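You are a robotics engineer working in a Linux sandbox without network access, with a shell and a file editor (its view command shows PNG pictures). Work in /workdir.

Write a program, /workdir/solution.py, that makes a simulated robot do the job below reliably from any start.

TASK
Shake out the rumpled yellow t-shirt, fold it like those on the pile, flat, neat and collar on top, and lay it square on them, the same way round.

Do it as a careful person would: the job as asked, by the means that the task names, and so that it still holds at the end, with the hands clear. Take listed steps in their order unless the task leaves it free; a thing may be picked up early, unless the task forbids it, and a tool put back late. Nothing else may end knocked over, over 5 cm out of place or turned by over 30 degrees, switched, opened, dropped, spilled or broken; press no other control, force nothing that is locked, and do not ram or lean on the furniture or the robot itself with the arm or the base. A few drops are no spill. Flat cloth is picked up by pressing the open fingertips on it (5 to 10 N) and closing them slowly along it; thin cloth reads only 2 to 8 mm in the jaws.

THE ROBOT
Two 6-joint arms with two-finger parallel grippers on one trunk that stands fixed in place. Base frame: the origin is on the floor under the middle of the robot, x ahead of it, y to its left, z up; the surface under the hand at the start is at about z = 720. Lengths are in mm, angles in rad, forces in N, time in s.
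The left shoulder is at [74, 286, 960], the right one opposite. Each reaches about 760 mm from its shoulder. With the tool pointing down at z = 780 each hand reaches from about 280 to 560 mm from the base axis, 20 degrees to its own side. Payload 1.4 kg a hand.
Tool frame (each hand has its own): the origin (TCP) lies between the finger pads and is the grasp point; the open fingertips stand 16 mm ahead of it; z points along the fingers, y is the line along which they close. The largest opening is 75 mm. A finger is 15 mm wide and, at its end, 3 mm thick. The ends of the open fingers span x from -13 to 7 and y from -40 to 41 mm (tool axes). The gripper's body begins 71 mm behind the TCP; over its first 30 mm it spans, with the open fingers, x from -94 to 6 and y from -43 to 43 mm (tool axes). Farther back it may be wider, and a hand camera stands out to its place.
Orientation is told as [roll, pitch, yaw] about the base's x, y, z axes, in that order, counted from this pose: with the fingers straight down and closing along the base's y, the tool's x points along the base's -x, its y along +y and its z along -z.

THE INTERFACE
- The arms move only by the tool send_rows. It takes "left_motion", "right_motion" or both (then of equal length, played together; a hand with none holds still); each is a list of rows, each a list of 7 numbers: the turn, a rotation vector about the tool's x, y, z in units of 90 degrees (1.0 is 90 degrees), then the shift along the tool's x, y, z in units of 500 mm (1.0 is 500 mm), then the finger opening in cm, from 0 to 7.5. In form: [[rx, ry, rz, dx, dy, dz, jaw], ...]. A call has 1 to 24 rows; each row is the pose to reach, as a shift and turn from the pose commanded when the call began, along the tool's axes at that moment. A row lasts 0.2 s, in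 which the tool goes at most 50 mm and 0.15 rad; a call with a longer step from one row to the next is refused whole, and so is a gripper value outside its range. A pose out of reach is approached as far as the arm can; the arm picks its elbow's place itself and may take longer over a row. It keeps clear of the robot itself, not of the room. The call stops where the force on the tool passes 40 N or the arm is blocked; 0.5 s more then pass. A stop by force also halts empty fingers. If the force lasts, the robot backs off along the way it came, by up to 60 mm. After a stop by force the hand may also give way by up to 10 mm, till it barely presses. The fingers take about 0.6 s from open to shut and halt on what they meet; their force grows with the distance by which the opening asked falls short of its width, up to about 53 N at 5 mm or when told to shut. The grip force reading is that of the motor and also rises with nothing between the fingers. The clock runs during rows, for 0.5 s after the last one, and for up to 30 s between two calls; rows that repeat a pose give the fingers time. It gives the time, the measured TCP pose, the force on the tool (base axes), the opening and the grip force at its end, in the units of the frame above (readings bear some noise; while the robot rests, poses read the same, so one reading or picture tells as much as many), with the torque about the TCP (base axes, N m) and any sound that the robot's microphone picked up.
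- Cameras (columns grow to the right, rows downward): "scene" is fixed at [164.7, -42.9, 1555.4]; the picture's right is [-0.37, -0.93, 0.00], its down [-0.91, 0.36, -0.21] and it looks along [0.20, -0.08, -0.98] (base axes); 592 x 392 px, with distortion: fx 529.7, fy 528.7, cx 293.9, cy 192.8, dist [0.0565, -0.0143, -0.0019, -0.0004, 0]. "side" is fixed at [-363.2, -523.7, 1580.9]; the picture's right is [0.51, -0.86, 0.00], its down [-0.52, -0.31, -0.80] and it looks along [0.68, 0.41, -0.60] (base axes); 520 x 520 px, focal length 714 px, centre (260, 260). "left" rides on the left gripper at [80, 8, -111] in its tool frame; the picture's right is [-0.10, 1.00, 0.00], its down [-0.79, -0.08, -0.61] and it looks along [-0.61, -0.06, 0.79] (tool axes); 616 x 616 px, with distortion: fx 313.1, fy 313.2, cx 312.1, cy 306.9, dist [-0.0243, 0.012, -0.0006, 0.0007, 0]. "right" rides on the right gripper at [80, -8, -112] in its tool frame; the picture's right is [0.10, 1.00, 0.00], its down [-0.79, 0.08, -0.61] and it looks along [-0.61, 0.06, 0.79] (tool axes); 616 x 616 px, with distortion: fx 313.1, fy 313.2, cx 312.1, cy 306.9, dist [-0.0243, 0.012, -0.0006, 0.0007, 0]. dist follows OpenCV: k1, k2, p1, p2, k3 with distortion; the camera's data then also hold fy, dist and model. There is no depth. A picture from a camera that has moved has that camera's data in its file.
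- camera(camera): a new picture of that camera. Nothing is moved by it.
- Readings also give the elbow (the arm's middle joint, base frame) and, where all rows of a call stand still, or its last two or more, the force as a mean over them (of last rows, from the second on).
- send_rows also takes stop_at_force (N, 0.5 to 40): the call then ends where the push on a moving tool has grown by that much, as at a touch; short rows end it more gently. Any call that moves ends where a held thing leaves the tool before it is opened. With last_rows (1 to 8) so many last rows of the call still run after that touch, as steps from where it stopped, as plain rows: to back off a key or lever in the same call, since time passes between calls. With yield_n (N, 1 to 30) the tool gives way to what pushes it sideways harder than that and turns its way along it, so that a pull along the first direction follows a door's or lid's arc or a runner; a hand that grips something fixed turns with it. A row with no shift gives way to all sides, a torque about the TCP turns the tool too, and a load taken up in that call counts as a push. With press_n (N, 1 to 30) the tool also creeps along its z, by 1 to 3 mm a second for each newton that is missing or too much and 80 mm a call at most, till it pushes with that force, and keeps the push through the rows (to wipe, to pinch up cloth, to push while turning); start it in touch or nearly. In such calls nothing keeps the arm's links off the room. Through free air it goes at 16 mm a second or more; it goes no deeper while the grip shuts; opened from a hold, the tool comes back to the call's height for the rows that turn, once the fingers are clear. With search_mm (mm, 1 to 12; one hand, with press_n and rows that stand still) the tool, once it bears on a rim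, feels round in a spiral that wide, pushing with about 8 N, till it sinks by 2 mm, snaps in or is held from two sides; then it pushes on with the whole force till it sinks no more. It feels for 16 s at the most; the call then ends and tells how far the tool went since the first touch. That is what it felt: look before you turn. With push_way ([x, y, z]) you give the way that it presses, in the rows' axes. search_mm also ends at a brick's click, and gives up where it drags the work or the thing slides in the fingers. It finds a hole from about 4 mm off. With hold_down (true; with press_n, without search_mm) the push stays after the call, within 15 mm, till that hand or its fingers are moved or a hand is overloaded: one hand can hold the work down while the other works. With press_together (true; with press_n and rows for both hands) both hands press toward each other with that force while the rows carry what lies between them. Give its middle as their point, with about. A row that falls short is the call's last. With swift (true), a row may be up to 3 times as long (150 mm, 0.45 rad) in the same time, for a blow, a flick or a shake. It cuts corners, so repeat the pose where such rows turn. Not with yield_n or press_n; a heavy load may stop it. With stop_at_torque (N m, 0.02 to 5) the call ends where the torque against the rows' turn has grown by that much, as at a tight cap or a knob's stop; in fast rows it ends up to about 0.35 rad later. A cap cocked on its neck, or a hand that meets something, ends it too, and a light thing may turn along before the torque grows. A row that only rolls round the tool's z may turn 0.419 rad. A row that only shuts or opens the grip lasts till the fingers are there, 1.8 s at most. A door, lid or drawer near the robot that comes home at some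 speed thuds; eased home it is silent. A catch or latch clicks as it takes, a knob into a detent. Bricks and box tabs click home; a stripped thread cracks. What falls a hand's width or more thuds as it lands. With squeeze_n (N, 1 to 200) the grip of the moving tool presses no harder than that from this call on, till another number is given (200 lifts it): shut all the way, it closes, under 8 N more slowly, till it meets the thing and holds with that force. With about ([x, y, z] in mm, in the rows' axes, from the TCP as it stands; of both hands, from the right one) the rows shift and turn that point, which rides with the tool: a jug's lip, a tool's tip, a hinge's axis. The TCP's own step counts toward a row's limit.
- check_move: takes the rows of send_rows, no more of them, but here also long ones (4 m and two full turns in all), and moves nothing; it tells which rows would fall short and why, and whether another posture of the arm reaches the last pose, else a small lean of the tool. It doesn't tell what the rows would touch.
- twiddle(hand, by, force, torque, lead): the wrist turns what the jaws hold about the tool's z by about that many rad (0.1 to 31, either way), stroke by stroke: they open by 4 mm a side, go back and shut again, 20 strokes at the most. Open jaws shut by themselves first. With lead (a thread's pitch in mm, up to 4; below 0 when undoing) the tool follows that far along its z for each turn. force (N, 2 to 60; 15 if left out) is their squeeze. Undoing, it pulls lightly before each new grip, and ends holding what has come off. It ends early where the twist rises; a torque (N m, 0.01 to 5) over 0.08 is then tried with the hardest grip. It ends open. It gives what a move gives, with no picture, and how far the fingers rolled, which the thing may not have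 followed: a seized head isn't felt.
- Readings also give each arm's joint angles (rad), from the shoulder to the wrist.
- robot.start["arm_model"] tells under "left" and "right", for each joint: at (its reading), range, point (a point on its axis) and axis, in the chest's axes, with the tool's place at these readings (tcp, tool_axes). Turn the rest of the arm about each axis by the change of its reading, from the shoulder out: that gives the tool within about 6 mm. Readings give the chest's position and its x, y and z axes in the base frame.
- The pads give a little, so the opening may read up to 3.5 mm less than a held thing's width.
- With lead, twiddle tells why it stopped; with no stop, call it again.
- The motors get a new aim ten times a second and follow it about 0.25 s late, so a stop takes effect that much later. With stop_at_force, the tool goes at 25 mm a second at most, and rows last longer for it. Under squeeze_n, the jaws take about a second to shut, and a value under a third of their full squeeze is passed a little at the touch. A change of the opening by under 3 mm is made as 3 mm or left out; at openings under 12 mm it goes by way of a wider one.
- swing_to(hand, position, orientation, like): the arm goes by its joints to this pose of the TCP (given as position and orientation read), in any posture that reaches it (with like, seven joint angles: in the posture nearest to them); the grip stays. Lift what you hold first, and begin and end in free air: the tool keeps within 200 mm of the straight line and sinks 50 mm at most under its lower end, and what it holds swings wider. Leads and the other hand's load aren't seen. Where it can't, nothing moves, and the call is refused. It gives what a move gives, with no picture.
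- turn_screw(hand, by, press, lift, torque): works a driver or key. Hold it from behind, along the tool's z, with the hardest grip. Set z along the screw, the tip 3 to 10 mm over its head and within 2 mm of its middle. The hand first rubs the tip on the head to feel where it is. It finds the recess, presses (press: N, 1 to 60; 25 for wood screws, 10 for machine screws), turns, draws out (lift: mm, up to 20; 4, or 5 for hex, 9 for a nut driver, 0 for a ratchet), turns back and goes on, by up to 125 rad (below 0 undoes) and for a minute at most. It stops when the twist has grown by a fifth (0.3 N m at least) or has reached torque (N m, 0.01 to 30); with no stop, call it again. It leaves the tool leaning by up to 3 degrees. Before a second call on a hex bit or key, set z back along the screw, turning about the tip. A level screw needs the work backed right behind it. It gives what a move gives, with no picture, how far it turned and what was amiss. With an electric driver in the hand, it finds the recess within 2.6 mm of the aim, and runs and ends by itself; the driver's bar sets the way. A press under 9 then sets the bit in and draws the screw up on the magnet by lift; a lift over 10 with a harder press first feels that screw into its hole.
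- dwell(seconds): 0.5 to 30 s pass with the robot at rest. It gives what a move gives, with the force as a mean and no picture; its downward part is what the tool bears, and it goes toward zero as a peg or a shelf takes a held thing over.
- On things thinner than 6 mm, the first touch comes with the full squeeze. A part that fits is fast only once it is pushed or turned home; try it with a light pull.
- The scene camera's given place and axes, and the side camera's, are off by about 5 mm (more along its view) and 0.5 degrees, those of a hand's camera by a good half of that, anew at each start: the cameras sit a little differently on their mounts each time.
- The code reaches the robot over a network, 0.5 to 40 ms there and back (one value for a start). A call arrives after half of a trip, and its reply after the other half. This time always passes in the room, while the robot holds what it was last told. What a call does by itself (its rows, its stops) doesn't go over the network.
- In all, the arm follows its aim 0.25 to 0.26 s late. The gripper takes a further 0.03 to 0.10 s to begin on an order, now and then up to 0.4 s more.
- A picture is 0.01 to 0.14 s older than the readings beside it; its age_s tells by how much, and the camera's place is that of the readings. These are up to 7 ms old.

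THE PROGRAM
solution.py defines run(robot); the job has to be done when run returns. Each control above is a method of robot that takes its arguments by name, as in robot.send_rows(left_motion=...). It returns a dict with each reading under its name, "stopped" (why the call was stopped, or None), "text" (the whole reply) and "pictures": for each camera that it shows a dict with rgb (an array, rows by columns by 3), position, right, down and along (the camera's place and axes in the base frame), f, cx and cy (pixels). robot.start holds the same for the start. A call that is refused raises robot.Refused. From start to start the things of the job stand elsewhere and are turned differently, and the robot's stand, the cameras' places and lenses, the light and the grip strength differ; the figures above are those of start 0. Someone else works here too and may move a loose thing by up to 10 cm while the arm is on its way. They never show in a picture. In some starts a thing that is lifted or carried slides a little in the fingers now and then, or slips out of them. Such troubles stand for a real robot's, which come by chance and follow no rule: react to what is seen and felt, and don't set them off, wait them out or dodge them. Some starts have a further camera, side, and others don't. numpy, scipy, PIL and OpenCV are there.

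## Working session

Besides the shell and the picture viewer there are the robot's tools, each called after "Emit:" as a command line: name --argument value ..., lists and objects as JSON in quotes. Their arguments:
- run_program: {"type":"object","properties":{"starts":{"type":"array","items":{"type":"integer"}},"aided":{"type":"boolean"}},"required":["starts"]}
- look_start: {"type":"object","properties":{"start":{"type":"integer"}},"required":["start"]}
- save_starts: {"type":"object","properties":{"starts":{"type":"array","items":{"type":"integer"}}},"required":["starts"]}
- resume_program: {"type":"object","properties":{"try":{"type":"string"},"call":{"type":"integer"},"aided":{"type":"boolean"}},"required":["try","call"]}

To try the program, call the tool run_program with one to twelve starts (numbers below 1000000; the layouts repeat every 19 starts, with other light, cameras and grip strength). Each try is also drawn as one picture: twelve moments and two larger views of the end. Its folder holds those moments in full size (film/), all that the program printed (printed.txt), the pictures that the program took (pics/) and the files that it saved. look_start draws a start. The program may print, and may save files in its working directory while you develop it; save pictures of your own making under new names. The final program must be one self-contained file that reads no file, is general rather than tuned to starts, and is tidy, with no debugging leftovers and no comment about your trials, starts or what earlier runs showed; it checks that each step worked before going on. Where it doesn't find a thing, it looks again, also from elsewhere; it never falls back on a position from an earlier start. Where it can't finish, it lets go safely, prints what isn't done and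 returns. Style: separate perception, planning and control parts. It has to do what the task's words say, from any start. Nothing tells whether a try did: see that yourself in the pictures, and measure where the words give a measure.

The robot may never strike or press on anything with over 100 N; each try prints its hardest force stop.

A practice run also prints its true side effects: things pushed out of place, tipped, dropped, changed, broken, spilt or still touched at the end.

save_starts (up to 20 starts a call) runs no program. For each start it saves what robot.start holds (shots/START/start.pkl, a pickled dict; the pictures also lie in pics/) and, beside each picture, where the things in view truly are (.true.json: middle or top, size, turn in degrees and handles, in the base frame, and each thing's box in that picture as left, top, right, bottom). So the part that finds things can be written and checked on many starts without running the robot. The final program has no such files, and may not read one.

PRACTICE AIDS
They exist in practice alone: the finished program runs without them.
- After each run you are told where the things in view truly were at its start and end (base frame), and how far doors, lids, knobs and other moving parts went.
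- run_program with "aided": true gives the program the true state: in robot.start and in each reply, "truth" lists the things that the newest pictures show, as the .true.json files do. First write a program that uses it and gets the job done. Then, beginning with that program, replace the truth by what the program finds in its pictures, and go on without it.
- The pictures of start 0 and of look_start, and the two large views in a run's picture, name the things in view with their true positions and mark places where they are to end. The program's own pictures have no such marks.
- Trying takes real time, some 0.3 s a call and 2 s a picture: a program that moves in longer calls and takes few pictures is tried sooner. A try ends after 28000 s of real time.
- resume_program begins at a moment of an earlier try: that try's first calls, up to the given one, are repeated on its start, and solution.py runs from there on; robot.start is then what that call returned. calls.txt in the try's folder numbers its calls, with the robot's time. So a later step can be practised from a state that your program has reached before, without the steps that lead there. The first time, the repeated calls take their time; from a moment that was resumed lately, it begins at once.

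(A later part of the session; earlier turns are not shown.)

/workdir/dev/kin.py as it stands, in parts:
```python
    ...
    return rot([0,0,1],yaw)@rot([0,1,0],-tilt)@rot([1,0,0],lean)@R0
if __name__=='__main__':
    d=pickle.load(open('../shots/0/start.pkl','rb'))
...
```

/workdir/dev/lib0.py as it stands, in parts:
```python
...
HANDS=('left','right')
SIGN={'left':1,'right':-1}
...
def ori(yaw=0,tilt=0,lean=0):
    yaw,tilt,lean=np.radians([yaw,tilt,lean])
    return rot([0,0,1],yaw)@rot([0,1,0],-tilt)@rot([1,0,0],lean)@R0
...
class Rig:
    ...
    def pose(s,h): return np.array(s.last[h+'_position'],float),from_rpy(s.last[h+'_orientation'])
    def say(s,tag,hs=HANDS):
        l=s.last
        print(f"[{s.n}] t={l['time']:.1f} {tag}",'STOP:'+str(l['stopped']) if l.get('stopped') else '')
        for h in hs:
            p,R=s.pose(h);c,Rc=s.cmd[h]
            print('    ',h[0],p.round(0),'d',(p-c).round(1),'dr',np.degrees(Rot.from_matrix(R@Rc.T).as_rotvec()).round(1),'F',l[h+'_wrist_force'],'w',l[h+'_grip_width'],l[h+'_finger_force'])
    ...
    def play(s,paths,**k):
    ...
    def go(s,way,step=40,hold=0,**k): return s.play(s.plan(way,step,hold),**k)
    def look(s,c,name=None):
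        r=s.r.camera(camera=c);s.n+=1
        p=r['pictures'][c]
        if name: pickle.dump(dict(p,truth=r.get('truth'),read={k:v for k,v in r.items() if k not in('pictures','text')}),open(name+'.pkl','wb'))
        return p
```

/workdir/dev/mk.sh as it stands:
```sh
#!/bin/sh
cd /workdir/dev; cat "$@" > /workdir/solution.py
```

Emit:
run_program --starts '[3]' --aided true

```text
start 3: the program ran to its end; ended at 30 s after 44 calls; force stops 0; side effects: paint tee is still touched; picture: runs/003_start3/film.png
truly, at the start (base frame, mm): yellow t-shirt middle [434.0, 25.0, 722.0], its own corners (two of the hem, then the upper outer ends) [[200.0, 187.0, 722.0], [206.0, -146.0, 722.0], [554.0, -225.0, 723.0], [544.0, 279.0, 723.0]], the middle of its top edge [637.0, 29.0, 722.0], 100% lying open; folded yellow t-shirt middle [371.0, -388.0, 751.0], turned -89.0 degrees; folded yellow t-shirt middle [369.0, -385.0, 730.0], turned -91.0 degrees; checked tea towel middle [364.0, 460.0, 733.0], its own corners [[203.0, 354.0, 721.0], [487.0, 313.0, 721.0], [517.0, 566.0, 721.0], [240.0, 579.0, 721.0]], 48% lying open
truly, at the end (base frame, mm): yellow t-shirt middle [480.0, 23.0, 904.0], its own corners (two of the hem, then the upper outer ends) [[425.0, 162.0, 941.0], [413.0, -129.0, 954.0], [472.0, -135.0, 796.0], [456.0, 190.0, 798.0]], the middle of its top edge [483.0, 19.0, 728.0], 23% lying open; folded yellow t-shirt middle [371.0, -388.0, 751.0], turned -89.0 degrees; folded yellow t-shirt middle [369.0, -385.0, 730.0], turned -91.0 degrees; checked tea towel middle [364.0, 460.0, 733.0], its own corners [[203.0, 354.0, 721.0], [487.0, 313.0, 721.0], [517.0, 566.0, 721.0], [240.0, 579.0, 721.0]], 48% lying open
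 0.1
time: 15.8
left_position: [300.6, 148.2, 738.5]
left_orientation: [-0.01, 0.007, -0.002]
left_wrist_force: [-0.9, 1.2, 5.7]
left_mean force: [-0.57, 0.69, 4.88]
left_moment: [-0.22, -0.03, 0.04]
left_grip_width: 74.8
left_finger_force: 0.0
left_joint angles: [0.483, 0.597, 0.0, 2.128, 0.417, 1.559, 0.482]
left_elbow: [209.1, 222.0, 1178.0]
right_position: [301.7, -97.1, 736.8]
right_orientation: [0.014, -0.005, 0.002]
right_wrist_force: [-1.3, -0.7, 6.4]
right_mean force: [-0.57, -0.61, 5.33]
right_moment: [-0.07, -0.07, -0.06]
right_grip_width: 75.0
right_finger_force: 0.1
right_joint angles: [0.614, 0.663, 0.0, 2.005, 0.461, 1.562, 0.613]
right_elbow: [209.0, -195.0, 1168.0]
left joints allow a turn about the tool's z of: [2.618, -1.571]
right joints allow a turn about the tool's z of: [1.396, -2.793]
chest position: [-0.0, -0.1, 959.8]
chest axes: [[1.0, 0.0, 0.0001], [0.0, 1.0, 0.0], [-0.0001, 0.0, 1.0]]
[14] t=25.5 close 
     l [302. 135. 738.] d [  2.6 -13.1  -2.6] dr [-3.   0.1 -0. ] F [-0.7, -0.6, 8.3] w 5.6 8.6
     r [304. -84. 737.] d [ 3.3 13.4 -2.4] dr [ 3.4 -0.2  0.1] F [0.0, 0.4, 8.7] w 5.6 7.1
time: 25.5
left_position: [302.5, 135.3, 737.9]
left_orientation: [-0.061, 0.008, -0.003]
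left_wrist_force: [-0.7, -0.6, 8.3]
left_mean force: [-0.52, -1.34, 8.14]
left_moment: [-0.02, -0.02, -0.03]
left_grip_width: 5.6
left_finger_force: 8.6
left_joint angles: [0.492, 0.607, 0.0, 2.114, 0.398, 1.513, 0.49]
left_elbow: [209.9, 218.7, 1177.0]
right_position: [304.5, -83.7, 736.8]
right_orientation: [0.071, -0.005, 0.004]
right_wrist_force: [0.0, 0.4, 8.7]
right_mean force: [-0.42, 0.82, 8.11]
right_moment: [0.01, 0.03, -0.03]
right_grip_width: 5.6
right_finger_force: 7.1
right_joint angles: [0.618, 0.67, 0.0, 1.995, 0.431, 1.517, 0.616]
right_elbow: [210.1, -193.0, 1167.0]
left joints allow a turn about the tool's z of: [2.618, -1.571]
right joints allow a turn about the tool's z of: [1.396, -2.793]
chest position: [-0.1, -0.1, 959.8]
chest axes: [[1.0, 0.0, 0.0002], [0.0, 1.0, 0.0], [-0.0002, 0.0, 1.0]]
[17] t=27.2 lift 
     l [304. 135. 824.] d [  4.  -13.1 -16.8] dr [-3.4 -0.7  0.1] F [0.4, -2.9, -1.1] w 5.4 7.4
     r [304. -84. 823.] d [  2.9  13.5 -16.3] dr [ 3.3 -0.8  0. ] F [-0.6, 2.3, -1.1] w 3.6 52.7
[21] t=29.7 lift 
     l [ 448.  135. 1026.] d [ -2.  -13.5 -14.3] dr [-2.9 -0.1 -1.4] F [0.4, -1.7, -0.4] w 5.2 7.5
     r [ 450.  -84. 1026.] d [ -1.3  13.1 -13.1] dr [ 3.1 -0.5  1.2] F [1.9, 3.3, 1.1] w 3.6 52.4
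real 221.76323294639587
```

```bash
cd /workdir; ls runs/003_start3 runs/003_start3/*/ | tr '\n' ' '; grep -v -E "^(left|right|chest)_?" runs/003_start3/printed.txt | cut -c1-330 | head -60; head -5 runs/003_start3/calls.txt | cut -c1-200
```

```text
runs/003_start3: calls.txt d3.pkl d4.pkl film film.png l0.pkl l1.pkl l2.pkl l3.pkl l4.pkl pics printed.txt r0.pkl r1.pkl r2.pkl s0.pkl s3.pkl s4.pkl solution.py  runs/003_start3/film/: 00_0s.png 01_4s.png 02_4s.png 03_9s.png 04_14s.png 05_14s.png 06_26s.png 07_26s.png 08_27s.png 09_30s.png 10_30s.png 11_30s.png  runs/003_start3/pics/: 000_left.json 000_left.png 000_right.json 000_right.png 000_scene.json 000_scene.png 000_side.json 000_side.png 003_scene.json 003_scene.png 004_left.json 004_left.png 005_right.json 005_right.png 030_left.json 030_left.png 031_right.json 031_right.png 038_left.json 038_left.png 039_right.json 039_right.png 041_left.json 041_left.png 042_scene.json 042_scene.png 043_side.json 043_side.png 045_left.json 045_left.png 046_scene.json 046_scene.png 047_side.json 047_side.png [0] t=0.0 start 
     l [301. 147. 969.] d [0. 0. 0.] dr [0. 0. 0.] F [-0.1, -0.2, -0.3] w 75.0 0.1
     r [ 312. -117.  985.] d [0. 0. 0.] dr [0. 0. 0.] F [0.9, -0.5, -0.6] w 75.0 0.1
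[1] t=1.8 park 
     l [229. 621. 961.] d [-1.   0.7  1.1] dr [0.4 0.1 0.2] F [-0.4, -1.4, -0.3] w 75.0 0.1
[2] t=3.6 park 
     r [ 229. -621.  961.] d [-0.7 -0.7  0.9] dr [-0.3 -0.1 -0.2] F [0.9, -0.9, 1.5] w 75.0 0.1
time: 3.6
{'stopped': <class 'NoneType'>, 'text': <class 'str'>, 'time': <class 'float'>, 'left_position': <class 'list'>, 'left_orientation': <class 'list'>, 'left_wrist_force': <class 'list'>, 'left_moment': <class 'list'>, 'left_grip_width': <class 'float'>, 'left_finger_force': <class 'float'>, 'left_joint angles': <class 'list'>, 'le
real 9.448933839797974
[7] t=7.3 over 
     l [331. 148. 852.] d [ 1.2 -1.8  2.3] dr [-0.8 -0.3 -0.3] F [0.9, -0.1, -0.2] w 75.0 0.1
     r [ 332. -129.  852.] d [1.7 1.3 2. ] dr [ 0.7 -0.1  0. ] F [-0.3, -1.0, 0.3] w 75.0 0.1
250 0 right hand would fall short: row 1 (row 1: the arm would meet the robot's body; short by 15.0 mm and 0.0 rad; no clear posture reaches the last pose from here; it does with the tool turned by [-0.192, 0.192, 0.0] rad about the base axes)
250 60 every row is in reach
250 -60 every row is in reach
250 90 every row is in reach
220 0 right hand would fall short: row 1 (row 1: the arm would meet the robot's body; short by 25.0 mm and 0.0 rad; no clear posture reaches the last pose from here; it does with the tool turned by [0.0, 0.262, 0.0] rad about the base axes)
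220 60 every row is in reach
220 -60 right hand would fall short: row 1 (row 1: the arm would meet the robot's body; short by 16.0 mm and 0.105 rad; no clear posture reaches the last pose from here; it does with the tool turned by [-0.122, 0.227, 0.0] rad about the base axes)
220 90 right hand would fall short: row 1 (row 1: the arm would meet the robot's body; short by 11.0 mm and 0.105 rad; no clear posture reaches the last pose from here; it does with the tool turned by [-0.192, 0.192, 0.0] rad about the base axes)
200 0 right hand would fall short: row 1 (row 1: the arm would meet the robot's body; short by 28.0 mm and 0.0 rad; no clear posture reaches the last pose from here; it does with the tool turned by [0.0, 0.262, 0.0] rad about the base axes)
200 60 right hand would fall short: row 1 (row 1: the arm would meet the robot's body; short by 25.0 mm and 0.157 rad; no clear posture reaches the last pose from here; it does with the tool turned by [-0.14, 0.506, 0.0] rad about the base axes)
200 -60 right hand would fall short: row 1 (row 1: the arm would meet the robot's body; short by 28.0 mm and 0.175 rad; no clear posture reaches the last pose from here; it does with the tool turned by [-0.262, 0.454, 0.0] rad about the base axes)
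200 90 right hand would fall short: row 1 (row 1: the arm would meet the robot's body; short by 35.0 mm and 0.314 rad; no clear posture reaches the last pose from here; it does with the tool turned by [0.0, 0.524, 0.0] rad about the base axes)
180 0 right hand would fall short: row 1 (row 1: the arm would meet the robot's body; short by 30.0 mm and 0.0 rad; no clear posture reaches the last pose from here; it does with the tool turned by [0.0, 0.262, 0.0] rad about the base axes)
180 60 right hand would fall short: row 1 (row 1: the arm would meet the robot's body; short by 41.0 mm and 0.244 rad; no clear posture reaches the last pose from here)
180 -60 right hand would fall short: row 1 (row 1: the arm would meet the robot's body; short by 40.0 mm and 0.227 rad; no clear posture reaches the last pose from here)
180 90 right hand would fall short: row 1 (row 1: the arm would meet the robot's body; short by 55.0 mm and 0.454 rad; no clear posture reaches the last pose from here)
160 0 right hand would fall short: row 1 (row 1: the arm would meet the robot's body; short by 33.0 mm and 0.0 rad; no clear posture reaches the last pose from here; it does with the tool turned by [0.0, 0.524, 0.0] rad about the base axes)
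160 60 right hand would fall short: row 1 (row 1: the arm would meet the robot's body; short by 60.0 mm and 0.314 rad; no clear posture reaches the last pose from here)
160 -60 right hand would fall short: row 1 (row 1: the arm would meet the robot's body; short by 59.0 mm and 0.314 rad; no clear posture reaches the last pose from here)
160 90 right hand would fall short: row 1 (row 1: the arm would meet the robot's body; short by 73.0 mm and 0.576 rad; no clear posture reaches the last pose from here)
[8] t=9.2 low 
     l [301. 149. 772.] d [ 1.4 -0.6  1.6] dr [-0.6  0.1 -0.2] F [-0.7, 0.1, 1.6] w 75.0 0.1
     r [301. -98. 771.] d [0.8 2.2 0.6] dr [ 0.7 -0.2  0.1] F [0.5, -0.3, 0.8] w 75.0 0.1
time: 9.2
[]
stopped stopped in row 10 (left hand): the force on the tool changed by as much as was asked; the commanded pose now lies on the row's line, as far along as the tool got
[11] t=11.7 touch STOP:stopped in row 10 (left hand): the force on the tool changed by as much as was asked; the commanded pose now lies on the row's line, as far along as the tool got
     l [300. 148. 740.] d [0. 0. 0.] dr [0. 0. 0.] F [0.0, -0.4, 0.4] w 75.0 0.1
time: 11.7
stopped stopped in row 10 (right hand): the force on the tool changed by as much as was asked; the commanded pose now lies on the row's line, as far along as the tool got
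[12] t=14.2 touch STOP:stopped in row 10 (right hand): the force on the tool changed by as much as was asked; the commanded pose now lies on the row's line, as far along as the tool got
     r [301. -97. 739.] d [0. 0. 0.] dr [0. 0. 0.] F [0.8, 1.0, -0.2] w 75.0 0.0
time: 14.2
real 61.08446192741394
[13] t=15.8 press 
     l [301. 148. 738.] d [ 0.7 -0.2 -2. ] dr [-0.1  0.   0. ] F [-0.9, 1.2, 5.7] w 74.8 0.0
     r [302. -97. 737.] d [ 0.5  0.  -2.4] dr [ 0.1 -0.2  0. ] F [-1.3, -0.7, 6.4] w 75.0 0.1
time: 15.8
[14] t=25.5 close 
     l [302. 135. 738.] d [  2.6 -13.1  -2.6] dr [-3.   0.1 -0. ] F [-0.7, -0.6, 8.3] w 5.6 8.6
     r [304. -84. 737.] d [ 3.3 13.4 -2.4] dr [ 3.4 -0.2  0.1] F [0.0, 0.4, 8.7] w 5.6 7.1
time: 25.5
[17] t=27.2 lift 
     l [304. 135. 824.] d [  4.  -13.1 -16.8] dr [-3.4 -0.7  0.1] F [0.4, -2.9, -1.1] w 5.4 7.4
     r [304. -84. 823.] d [  2.9  13.5 -16.3] dr [ 3.3 -0.8  0. ] F [-0.6, 2.3, -1.1] w 3.6 52.7
[21] t=29.7 lift 
     l [ 448.  135. 1026.] d [ -2.  -13.5 -14.3] dr [-2.9 -0.1 -1.4] F [0.4, -1.7, -0.4] w 5.2 7.5
1 1.8 s swing_to
2 3.6 s swing_to
3 3.7 s camera
4 3.7 s camera
5 3.8 s camera
```

View /workdir/runs/003_start3/film.png

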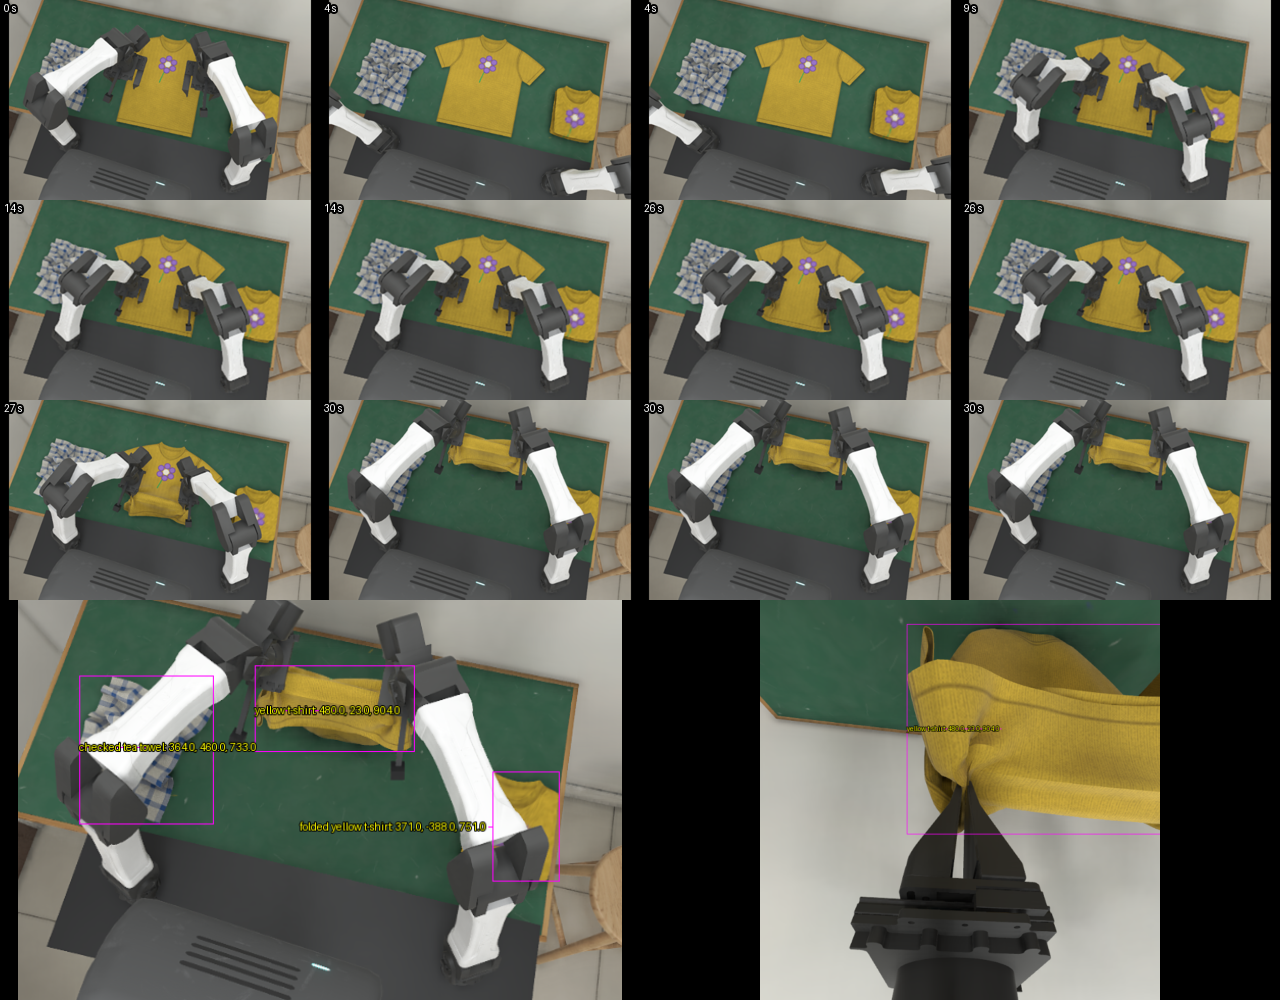

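```bash
cd /workdir/dev; cat > mont.py <<'EOF'
import sys,cv2,numpy as np,glob
def mont(files,out='/workdir/m1.png',cols=3,w=520):
    ims=[]
    for f in files:
        i=cv2.imread(f) if isinstance(f,str) else f
        i=cv2.resize(i,(w,int(round(w*i.shape[0]/i.shape[1]))),interpolation=cv2.INTER_AREA)
        if isinstance(f,str):cv2.putText(i,f.split('/')[-1][:-4],(5,16),0,.55,(0,0,255),2)
        ims.append(i)
    rows=[]
    for r in range(0,len(ims),cols):
        g=ims[r:r+cols];H=max(i.shape[0] for i in g);row=np.zeros((H,w*cols,3),np.uint8)
        for k,i in enumerate(g):row[:i.shape[0],k*w:(k+1)*w]=i
        rows.append(row)
    cv2.imwrite(out,np.vstack(rows))
if __name__=='__main__':
    d=sys.argv[1];cols=int(sys.argv[2]);w=int(sys.argv[3]);fs=[]
    for p in sys.argv[4:]: fs+=sorted(glob.glob(f'/workdir/runs/{d}*/pics/{p}*.png'))
    mont(fs,cols=cols,w=w)
EOF
python3 mont.py 003 3 500 030 038 041 043 045 047; sed -n 1,50p ../runs/003_start3/calls.txt | tr '\n' ';' | cut -c1-1500
```

```text
1 1.8 s swing_to;2 3.6 s swing_to;3 3.7 s camera;4 3.7 s camera;5 3.8 s camera;6 5.5 s swing_to;7 7.3 s swing_to;8 7.3 s check_move;9 7.3 s check_move;10 7.4 s check_move;11 7.4 s check_move;12 7.5 s check_move;13 7.5 s check_move;14 7.5 s check_move;15 7.6 s check_move;16 7.6 s check_move;17 7.7 s check_move;18 7.7 s check_move;19 7.7 s check_move;20 7.8 s check_move;21 7.8 s check_move;22 7.8 s check_move;23 7.9 s check_move;24 7.9 s check_move;25 8.0 s check_move;26 8.0 s check_move;27 8.0 s check_move;28 9.2 s send_rows;29 9.2 s camera;30 9.3 s camera;31 11.7 s send_rows;32 14.2 s send_rows;33 15.8 s send_rows;34 25.5 s send_rows;35 25.6 s camera;36 25.6 s camera;37 27.2 s send_rows;38 27.2 s camera;39 27.3 s camera;40 27.3 s camera;41 29.7 s send_rows;42 29.7 s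 camera;43 29.8 s camera;44 29.8 s camera;
```

View /workdir/m1.png

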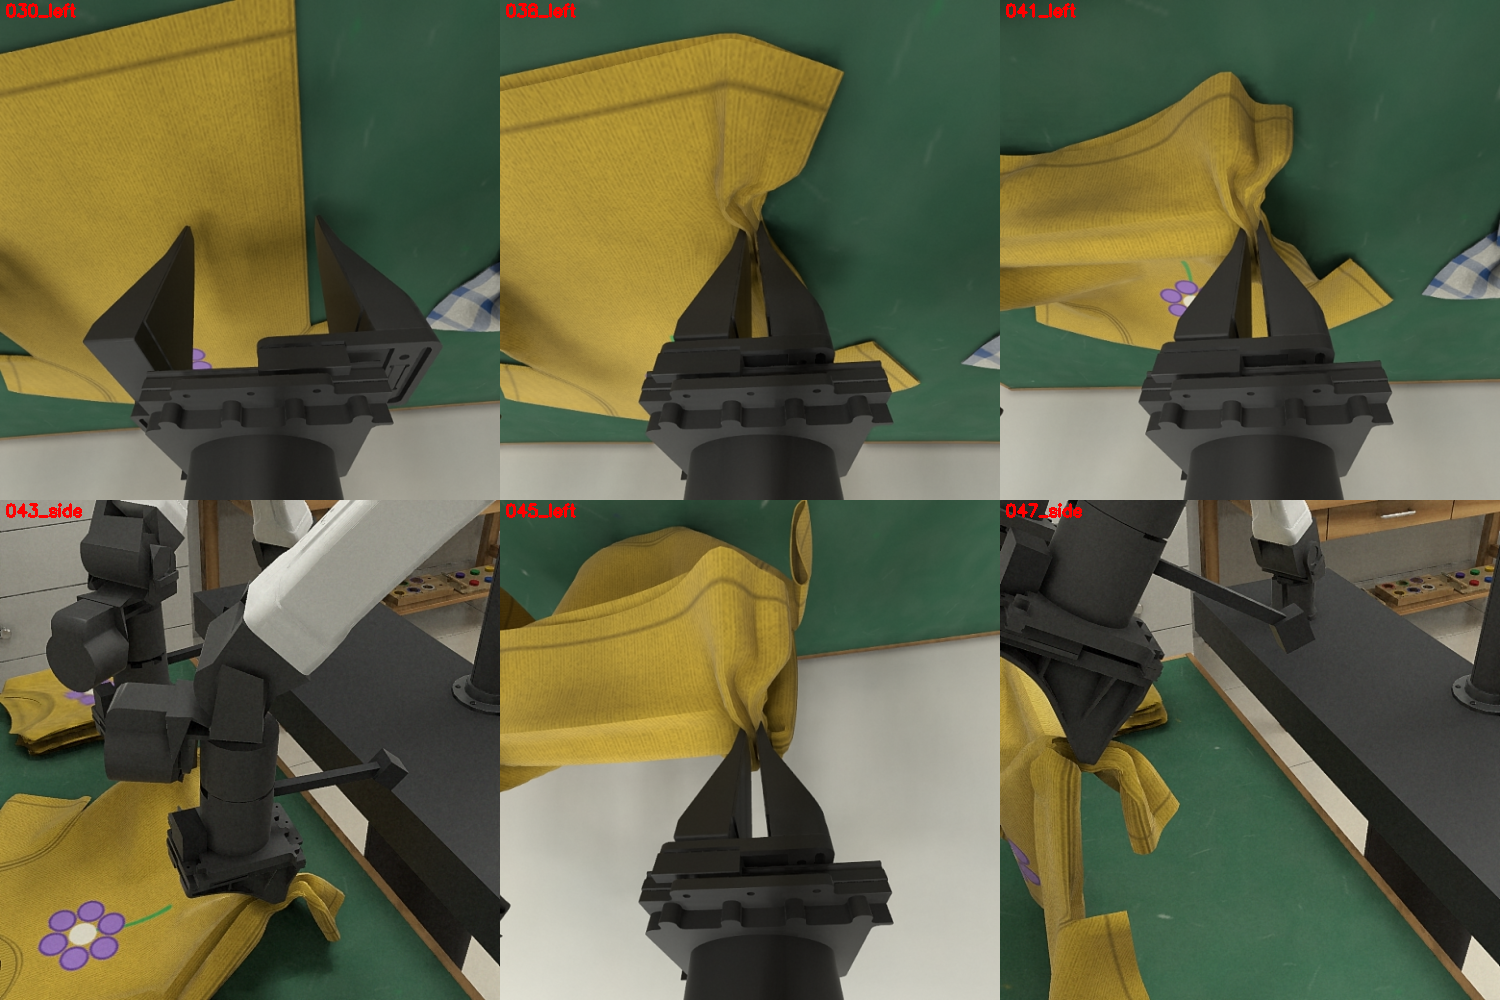

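```bash
cd /workdir/dev; cat > cam.py <<'EOF'
import numpy as np,cv2
def project(c,P):
    d=np.asarray(P,float)-c['position'];z=d@c['along'];z=np.where(z>1,z,np.nan);x=d@c['right']/z;y=d@c['down']/z
    k=c.get('dist',np.zeros(5));r=x*x+y*y;s=1+k[0]*r+k[1]*r*r+k[4]*r**3
    s=np.where(r<2.2,s,np.nan)
    u=x*s+2*k[2]*x*y+k[3]*(r+2*x*x);v=y*s+k[2]*(r+2*y*y)+2*k[3]*x*y
    return np.stack([u*c['f']+c['cx'],v*c.get('fy',c['f'])+c['cy']],-1)
def top(c,z=722,x=(100,860),y=(-700,750),mm=1.,grid=True):
    X,Y=np.meshgrid(np.arange(x[1],x[0],-mm),np.arange(y[1],y[0],-mm),indexing='ij')
    uv=np.nan_to_num(project(c,np.stack([X,Y,X*0+z],-1)),nan=-10).astype(np.float32)
    im=cv2.remap(np.ascontiguousarray(c['rgb'][...,::-1]),uv[...,0],uv[...,1],cv2.INTER_LINEAR)
    if grid:
        for a in range(int(np.ceil(x[0]/100)*100),x[1],100):
            r=int((x[1]-a)/mm);cv2.putText(im,str(a),(0,r),0,.4,(0,0,255),1)
            for b in range(int(np.ceil(y[0]/100)*100),y[1],100):
                k=int((y[1]-b)/mm);cv2.drawMarker(im,(k,r),(0,0,255),0,7);cv2.putText(im,str(b),(k-10,12),0,.4,(0,0,255),1)
    return im
EOF
python3 -c "
from cam import *;import pickle
c=pickle.load(open('../runs/003_start3/s0.pkl','rb'))
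cv2.imwrite('../m1.png',top(c))
from mont import mont
import glob
mont(['../runs/003_start3/pics/004_left.png','../runs/003_start3/pics/005_right.png','../shots/8/pics/000_right.png'],'../m2.png',3,500)
"
```

```text
(no output)
```

View /workdir/m1.png

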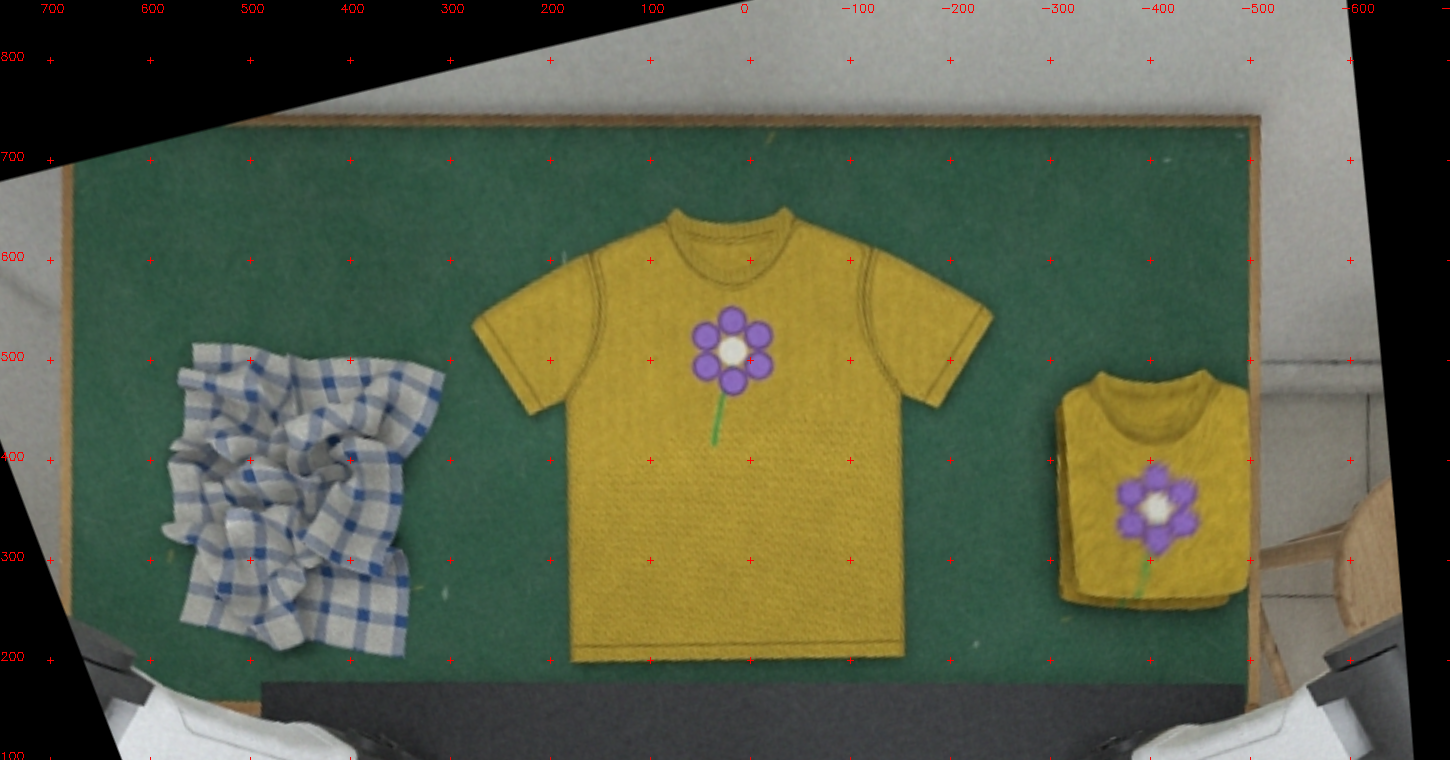

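View /workdir/m2.png

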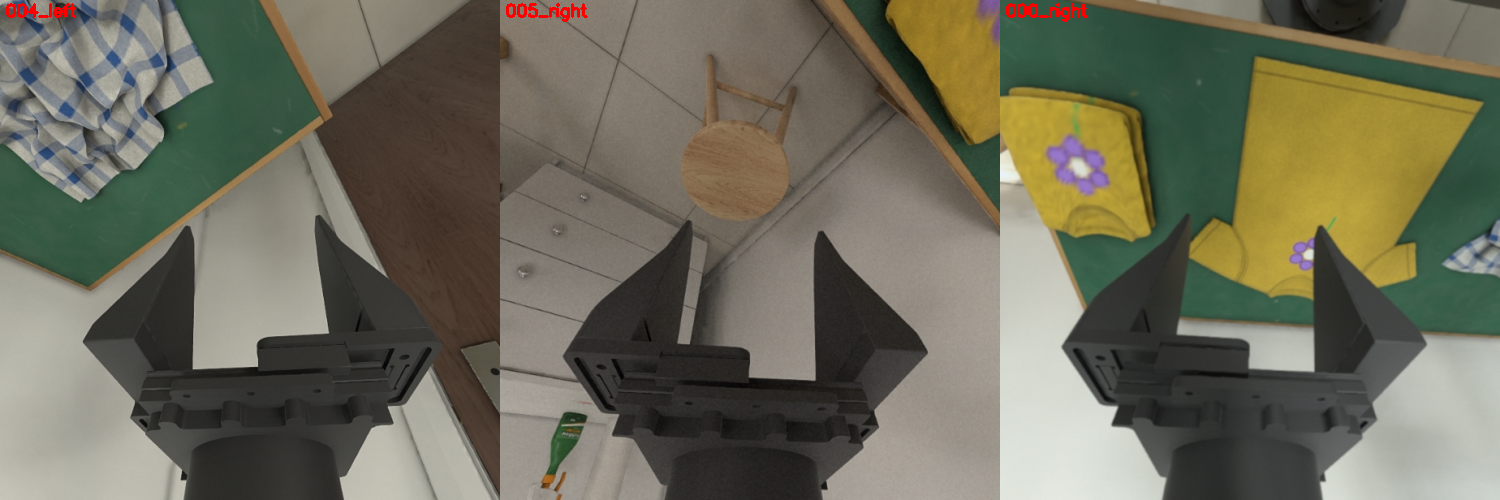

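```bash
cd /workdir/dev; cat > lib1.py <<'EOF'
ZT=720
def shirt(truth):
    t=[t for t in (truth['things'] if isinstance(truth,dict) else truth) if t['name']=='yellow t-shirt'][0]
    return t
def frame(t):
    c=np.array(t['own_corners'])[:,:2];o=(c[0]+c[1])/2;u=np.array(t['neck'][:2])-o;u/=np.linalg.norm(u)
    v=np.array([-u[1],u[0]])
    return lambda a,b:o+a*u+b*v
def auto_tilt(h,xy,z=736):
    r=np.hypot(xy[0]-60,xy[1]-SIGN[h]*300)
    t=max(0,(r-455+max(0,z-850)*.6)/4)
    if xy[0]<290: t=-min(30,(290-xy[0])*.25)
    return t
def tcp(xy,z,R): return np.r_[xy,z]-16*R[:,2]
def W(h,xy,z,yaw=0,tilt=None,lean=0,jaw=None):
    R=ori(yaw,auto_tilt(h,xy,z) if tilt is None else tilt,lean)
    return (tcp(xy,z,R),R,jaw)
def pinch(g,spec,opening=40,press=7,top=ZT+4,steps=(.5,0)):
    g.go({h:[W(h,s['xy'],top+50,s.get('yaw',0),s.get('tilt'),s.get('lean',0),opening),W(h,s['xy'],top+4,s.get('yaw',0),s.get('tilt'),s.get('lean',0),opening)] for h,s in spec.items()})
    g.say('down',spec)
    way={}
    g.play({h:[(*g.cmd[h],opening)]*4 for h in spec},press_n=press);g.say('press',spec)
    g.play({h:[(*g.cmd[h],opening*j) for j in steps] for h in spec},press_n=press);g.say('shut',spec)
    for h in spec: g.look(h)
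    g.go({h:[(g.cmd[h][0]+[0,0,35],)] for h in spec},step=20);g.say('up',spec)
    for h in spec: g.cmd[h]=g.pose(h)
def park(g,hs=HANDS):
    g.go({h:[(g.cmd[h][0]*[1,1,0]+[0,0,880],None,None),([330,SIGN[h]*480,900],ori(SIGN[h]*25,0))] for h in hs},step=48)
def release(g,hs,jaw=30):
    g.go({h:[(None,None,jaw)] for h in hs});g.say('open',hs)
def tell(g,tag):
    r=g.r.camera(camera='scene');t=shirt(r['truth']);print('TRUTH',tag,{k:v for k,v in t.items() if k not in('name','box','corners')},'real',round(time.time()-T0))
    return t
T0=time.time()
EOF
cat > e2.py <<'EOF'
def run(robot):
    g=Rig(robot)
    t=shirt(robot.start['truth']);F=frame(t);cy=t['centre'][1];cx=t['centre'][0]
    if abs(cx-434)<2:   # single-hand folds
        h='right'
        pinch(g,{h:dict(xy=F(215,-158))})
        g.go({h:[W(h,F(215,-120),790),W(h,F(215,-70),790),W(h,F(215,-25),745)]},step=25);g.look(h);tell(g,'held');g.look('side')
        release(g,[h]);park(g,[h]);tell(g,'mid edge')
        h='left'
        pinch(g,{h:dict(xy=F(300,222))})
        g.go({h:[W(h,F(300,160),830),W(h,F(300,60),830),W(h,F(300,-35),745)]},step=30);g.look(h);tell(g,'held');g.look('side')
        release(g,[h]);park(g,[h]);tell(g,'sleeve');g.look('side')
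    elif abs(cx-421)<2:  # flip by hem
        pinch(g,{h:dict(xy=F(25,SIGN[h]*158)) for h in HANDS})
        def both(x,z,tilt=None): return {h:W(h,(x,cy+SIGN[h]*150),z,0,tilt) for h in HANDS}
        def seq(l,**k): g.go({h:[w[h] for w in l] for h in HANDS},**k)
        seq([both(300,900,0),both(430,1100,35),both(430,1200,50)]);g.say('high');tell(g,'high');g.look('left');g.look('side')
        seq([both(260,1200,50)]);g.say('back');tell(g,'back')
        seq([both(280,1120,40),both(400,950,25),both(540,820,25),both(640,750,35)],step=35);g.say('laid');tell(g,'laid')
        release(g,HANDS);g.go({h:[(g.cmd[h][0]+[-40,0,80],)] for h in HANDS});park(g);tell(g,'flipped');g.look('side')
    elif abs(cx-428)<2:  # two-hand side fold
        sp={'left':dict(xy=F(25,-158),yaw=-20),'right':dict(xy=F(300,-222))}
        pinch(g,sp)
        g.go({'left':[W('left',F(25,-125),785,-20),W('left',F(25,-70),785,-20),W('left',F(25,-25),745,-20)],'right':[W('right',F(300,-160),830),W('right',F(300,-60),830),W('right',F(300,35),745)]},step=30)
        g.say('folded');tell(g,'held');g.look('side');g.look('left');g.look('right')
        release(g,HANDS);park(g);tell(g,'two hand');g.look('side')
    else:  # leaning scoop at the edge
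        h='right'
        R=ori(0,0,35)
        p=tcp(F(130,-185),ZT+4,R)+R[:,1]*15
        print(R)
        g.go({h:[(p+[0,0,60],R,30),(p,R,30)]});g.say('down',[h]);g.look(h)
        g.go({h:[(p+[0,0,-10],R,30),(p+[0,45,-10],R,30)]},step=10);g.say('slid',[h]);g.look(h);g.look('side')
        g.go({h:[(None,None,0)]});g.say('shut',[h]);g.look(h)
        g.go({h:[(p+[0,60,60],ori(0,0,10)),(p+[0,120,70],ori(0,0,-10)),(p+[0,170,25],ori(0,0,-30))]},step=30);g.say('over',[h]);g.look(h);tell(g,'held');g.look('side')
        release(g,[h]);g.go({h:[(p+[0,200,50],)]});park(g,[h]);tell(g,'scoop');g.look('side')
EOF
./mk.sh lib0.py lib1.py e2.py
```

```text
(no output)
```

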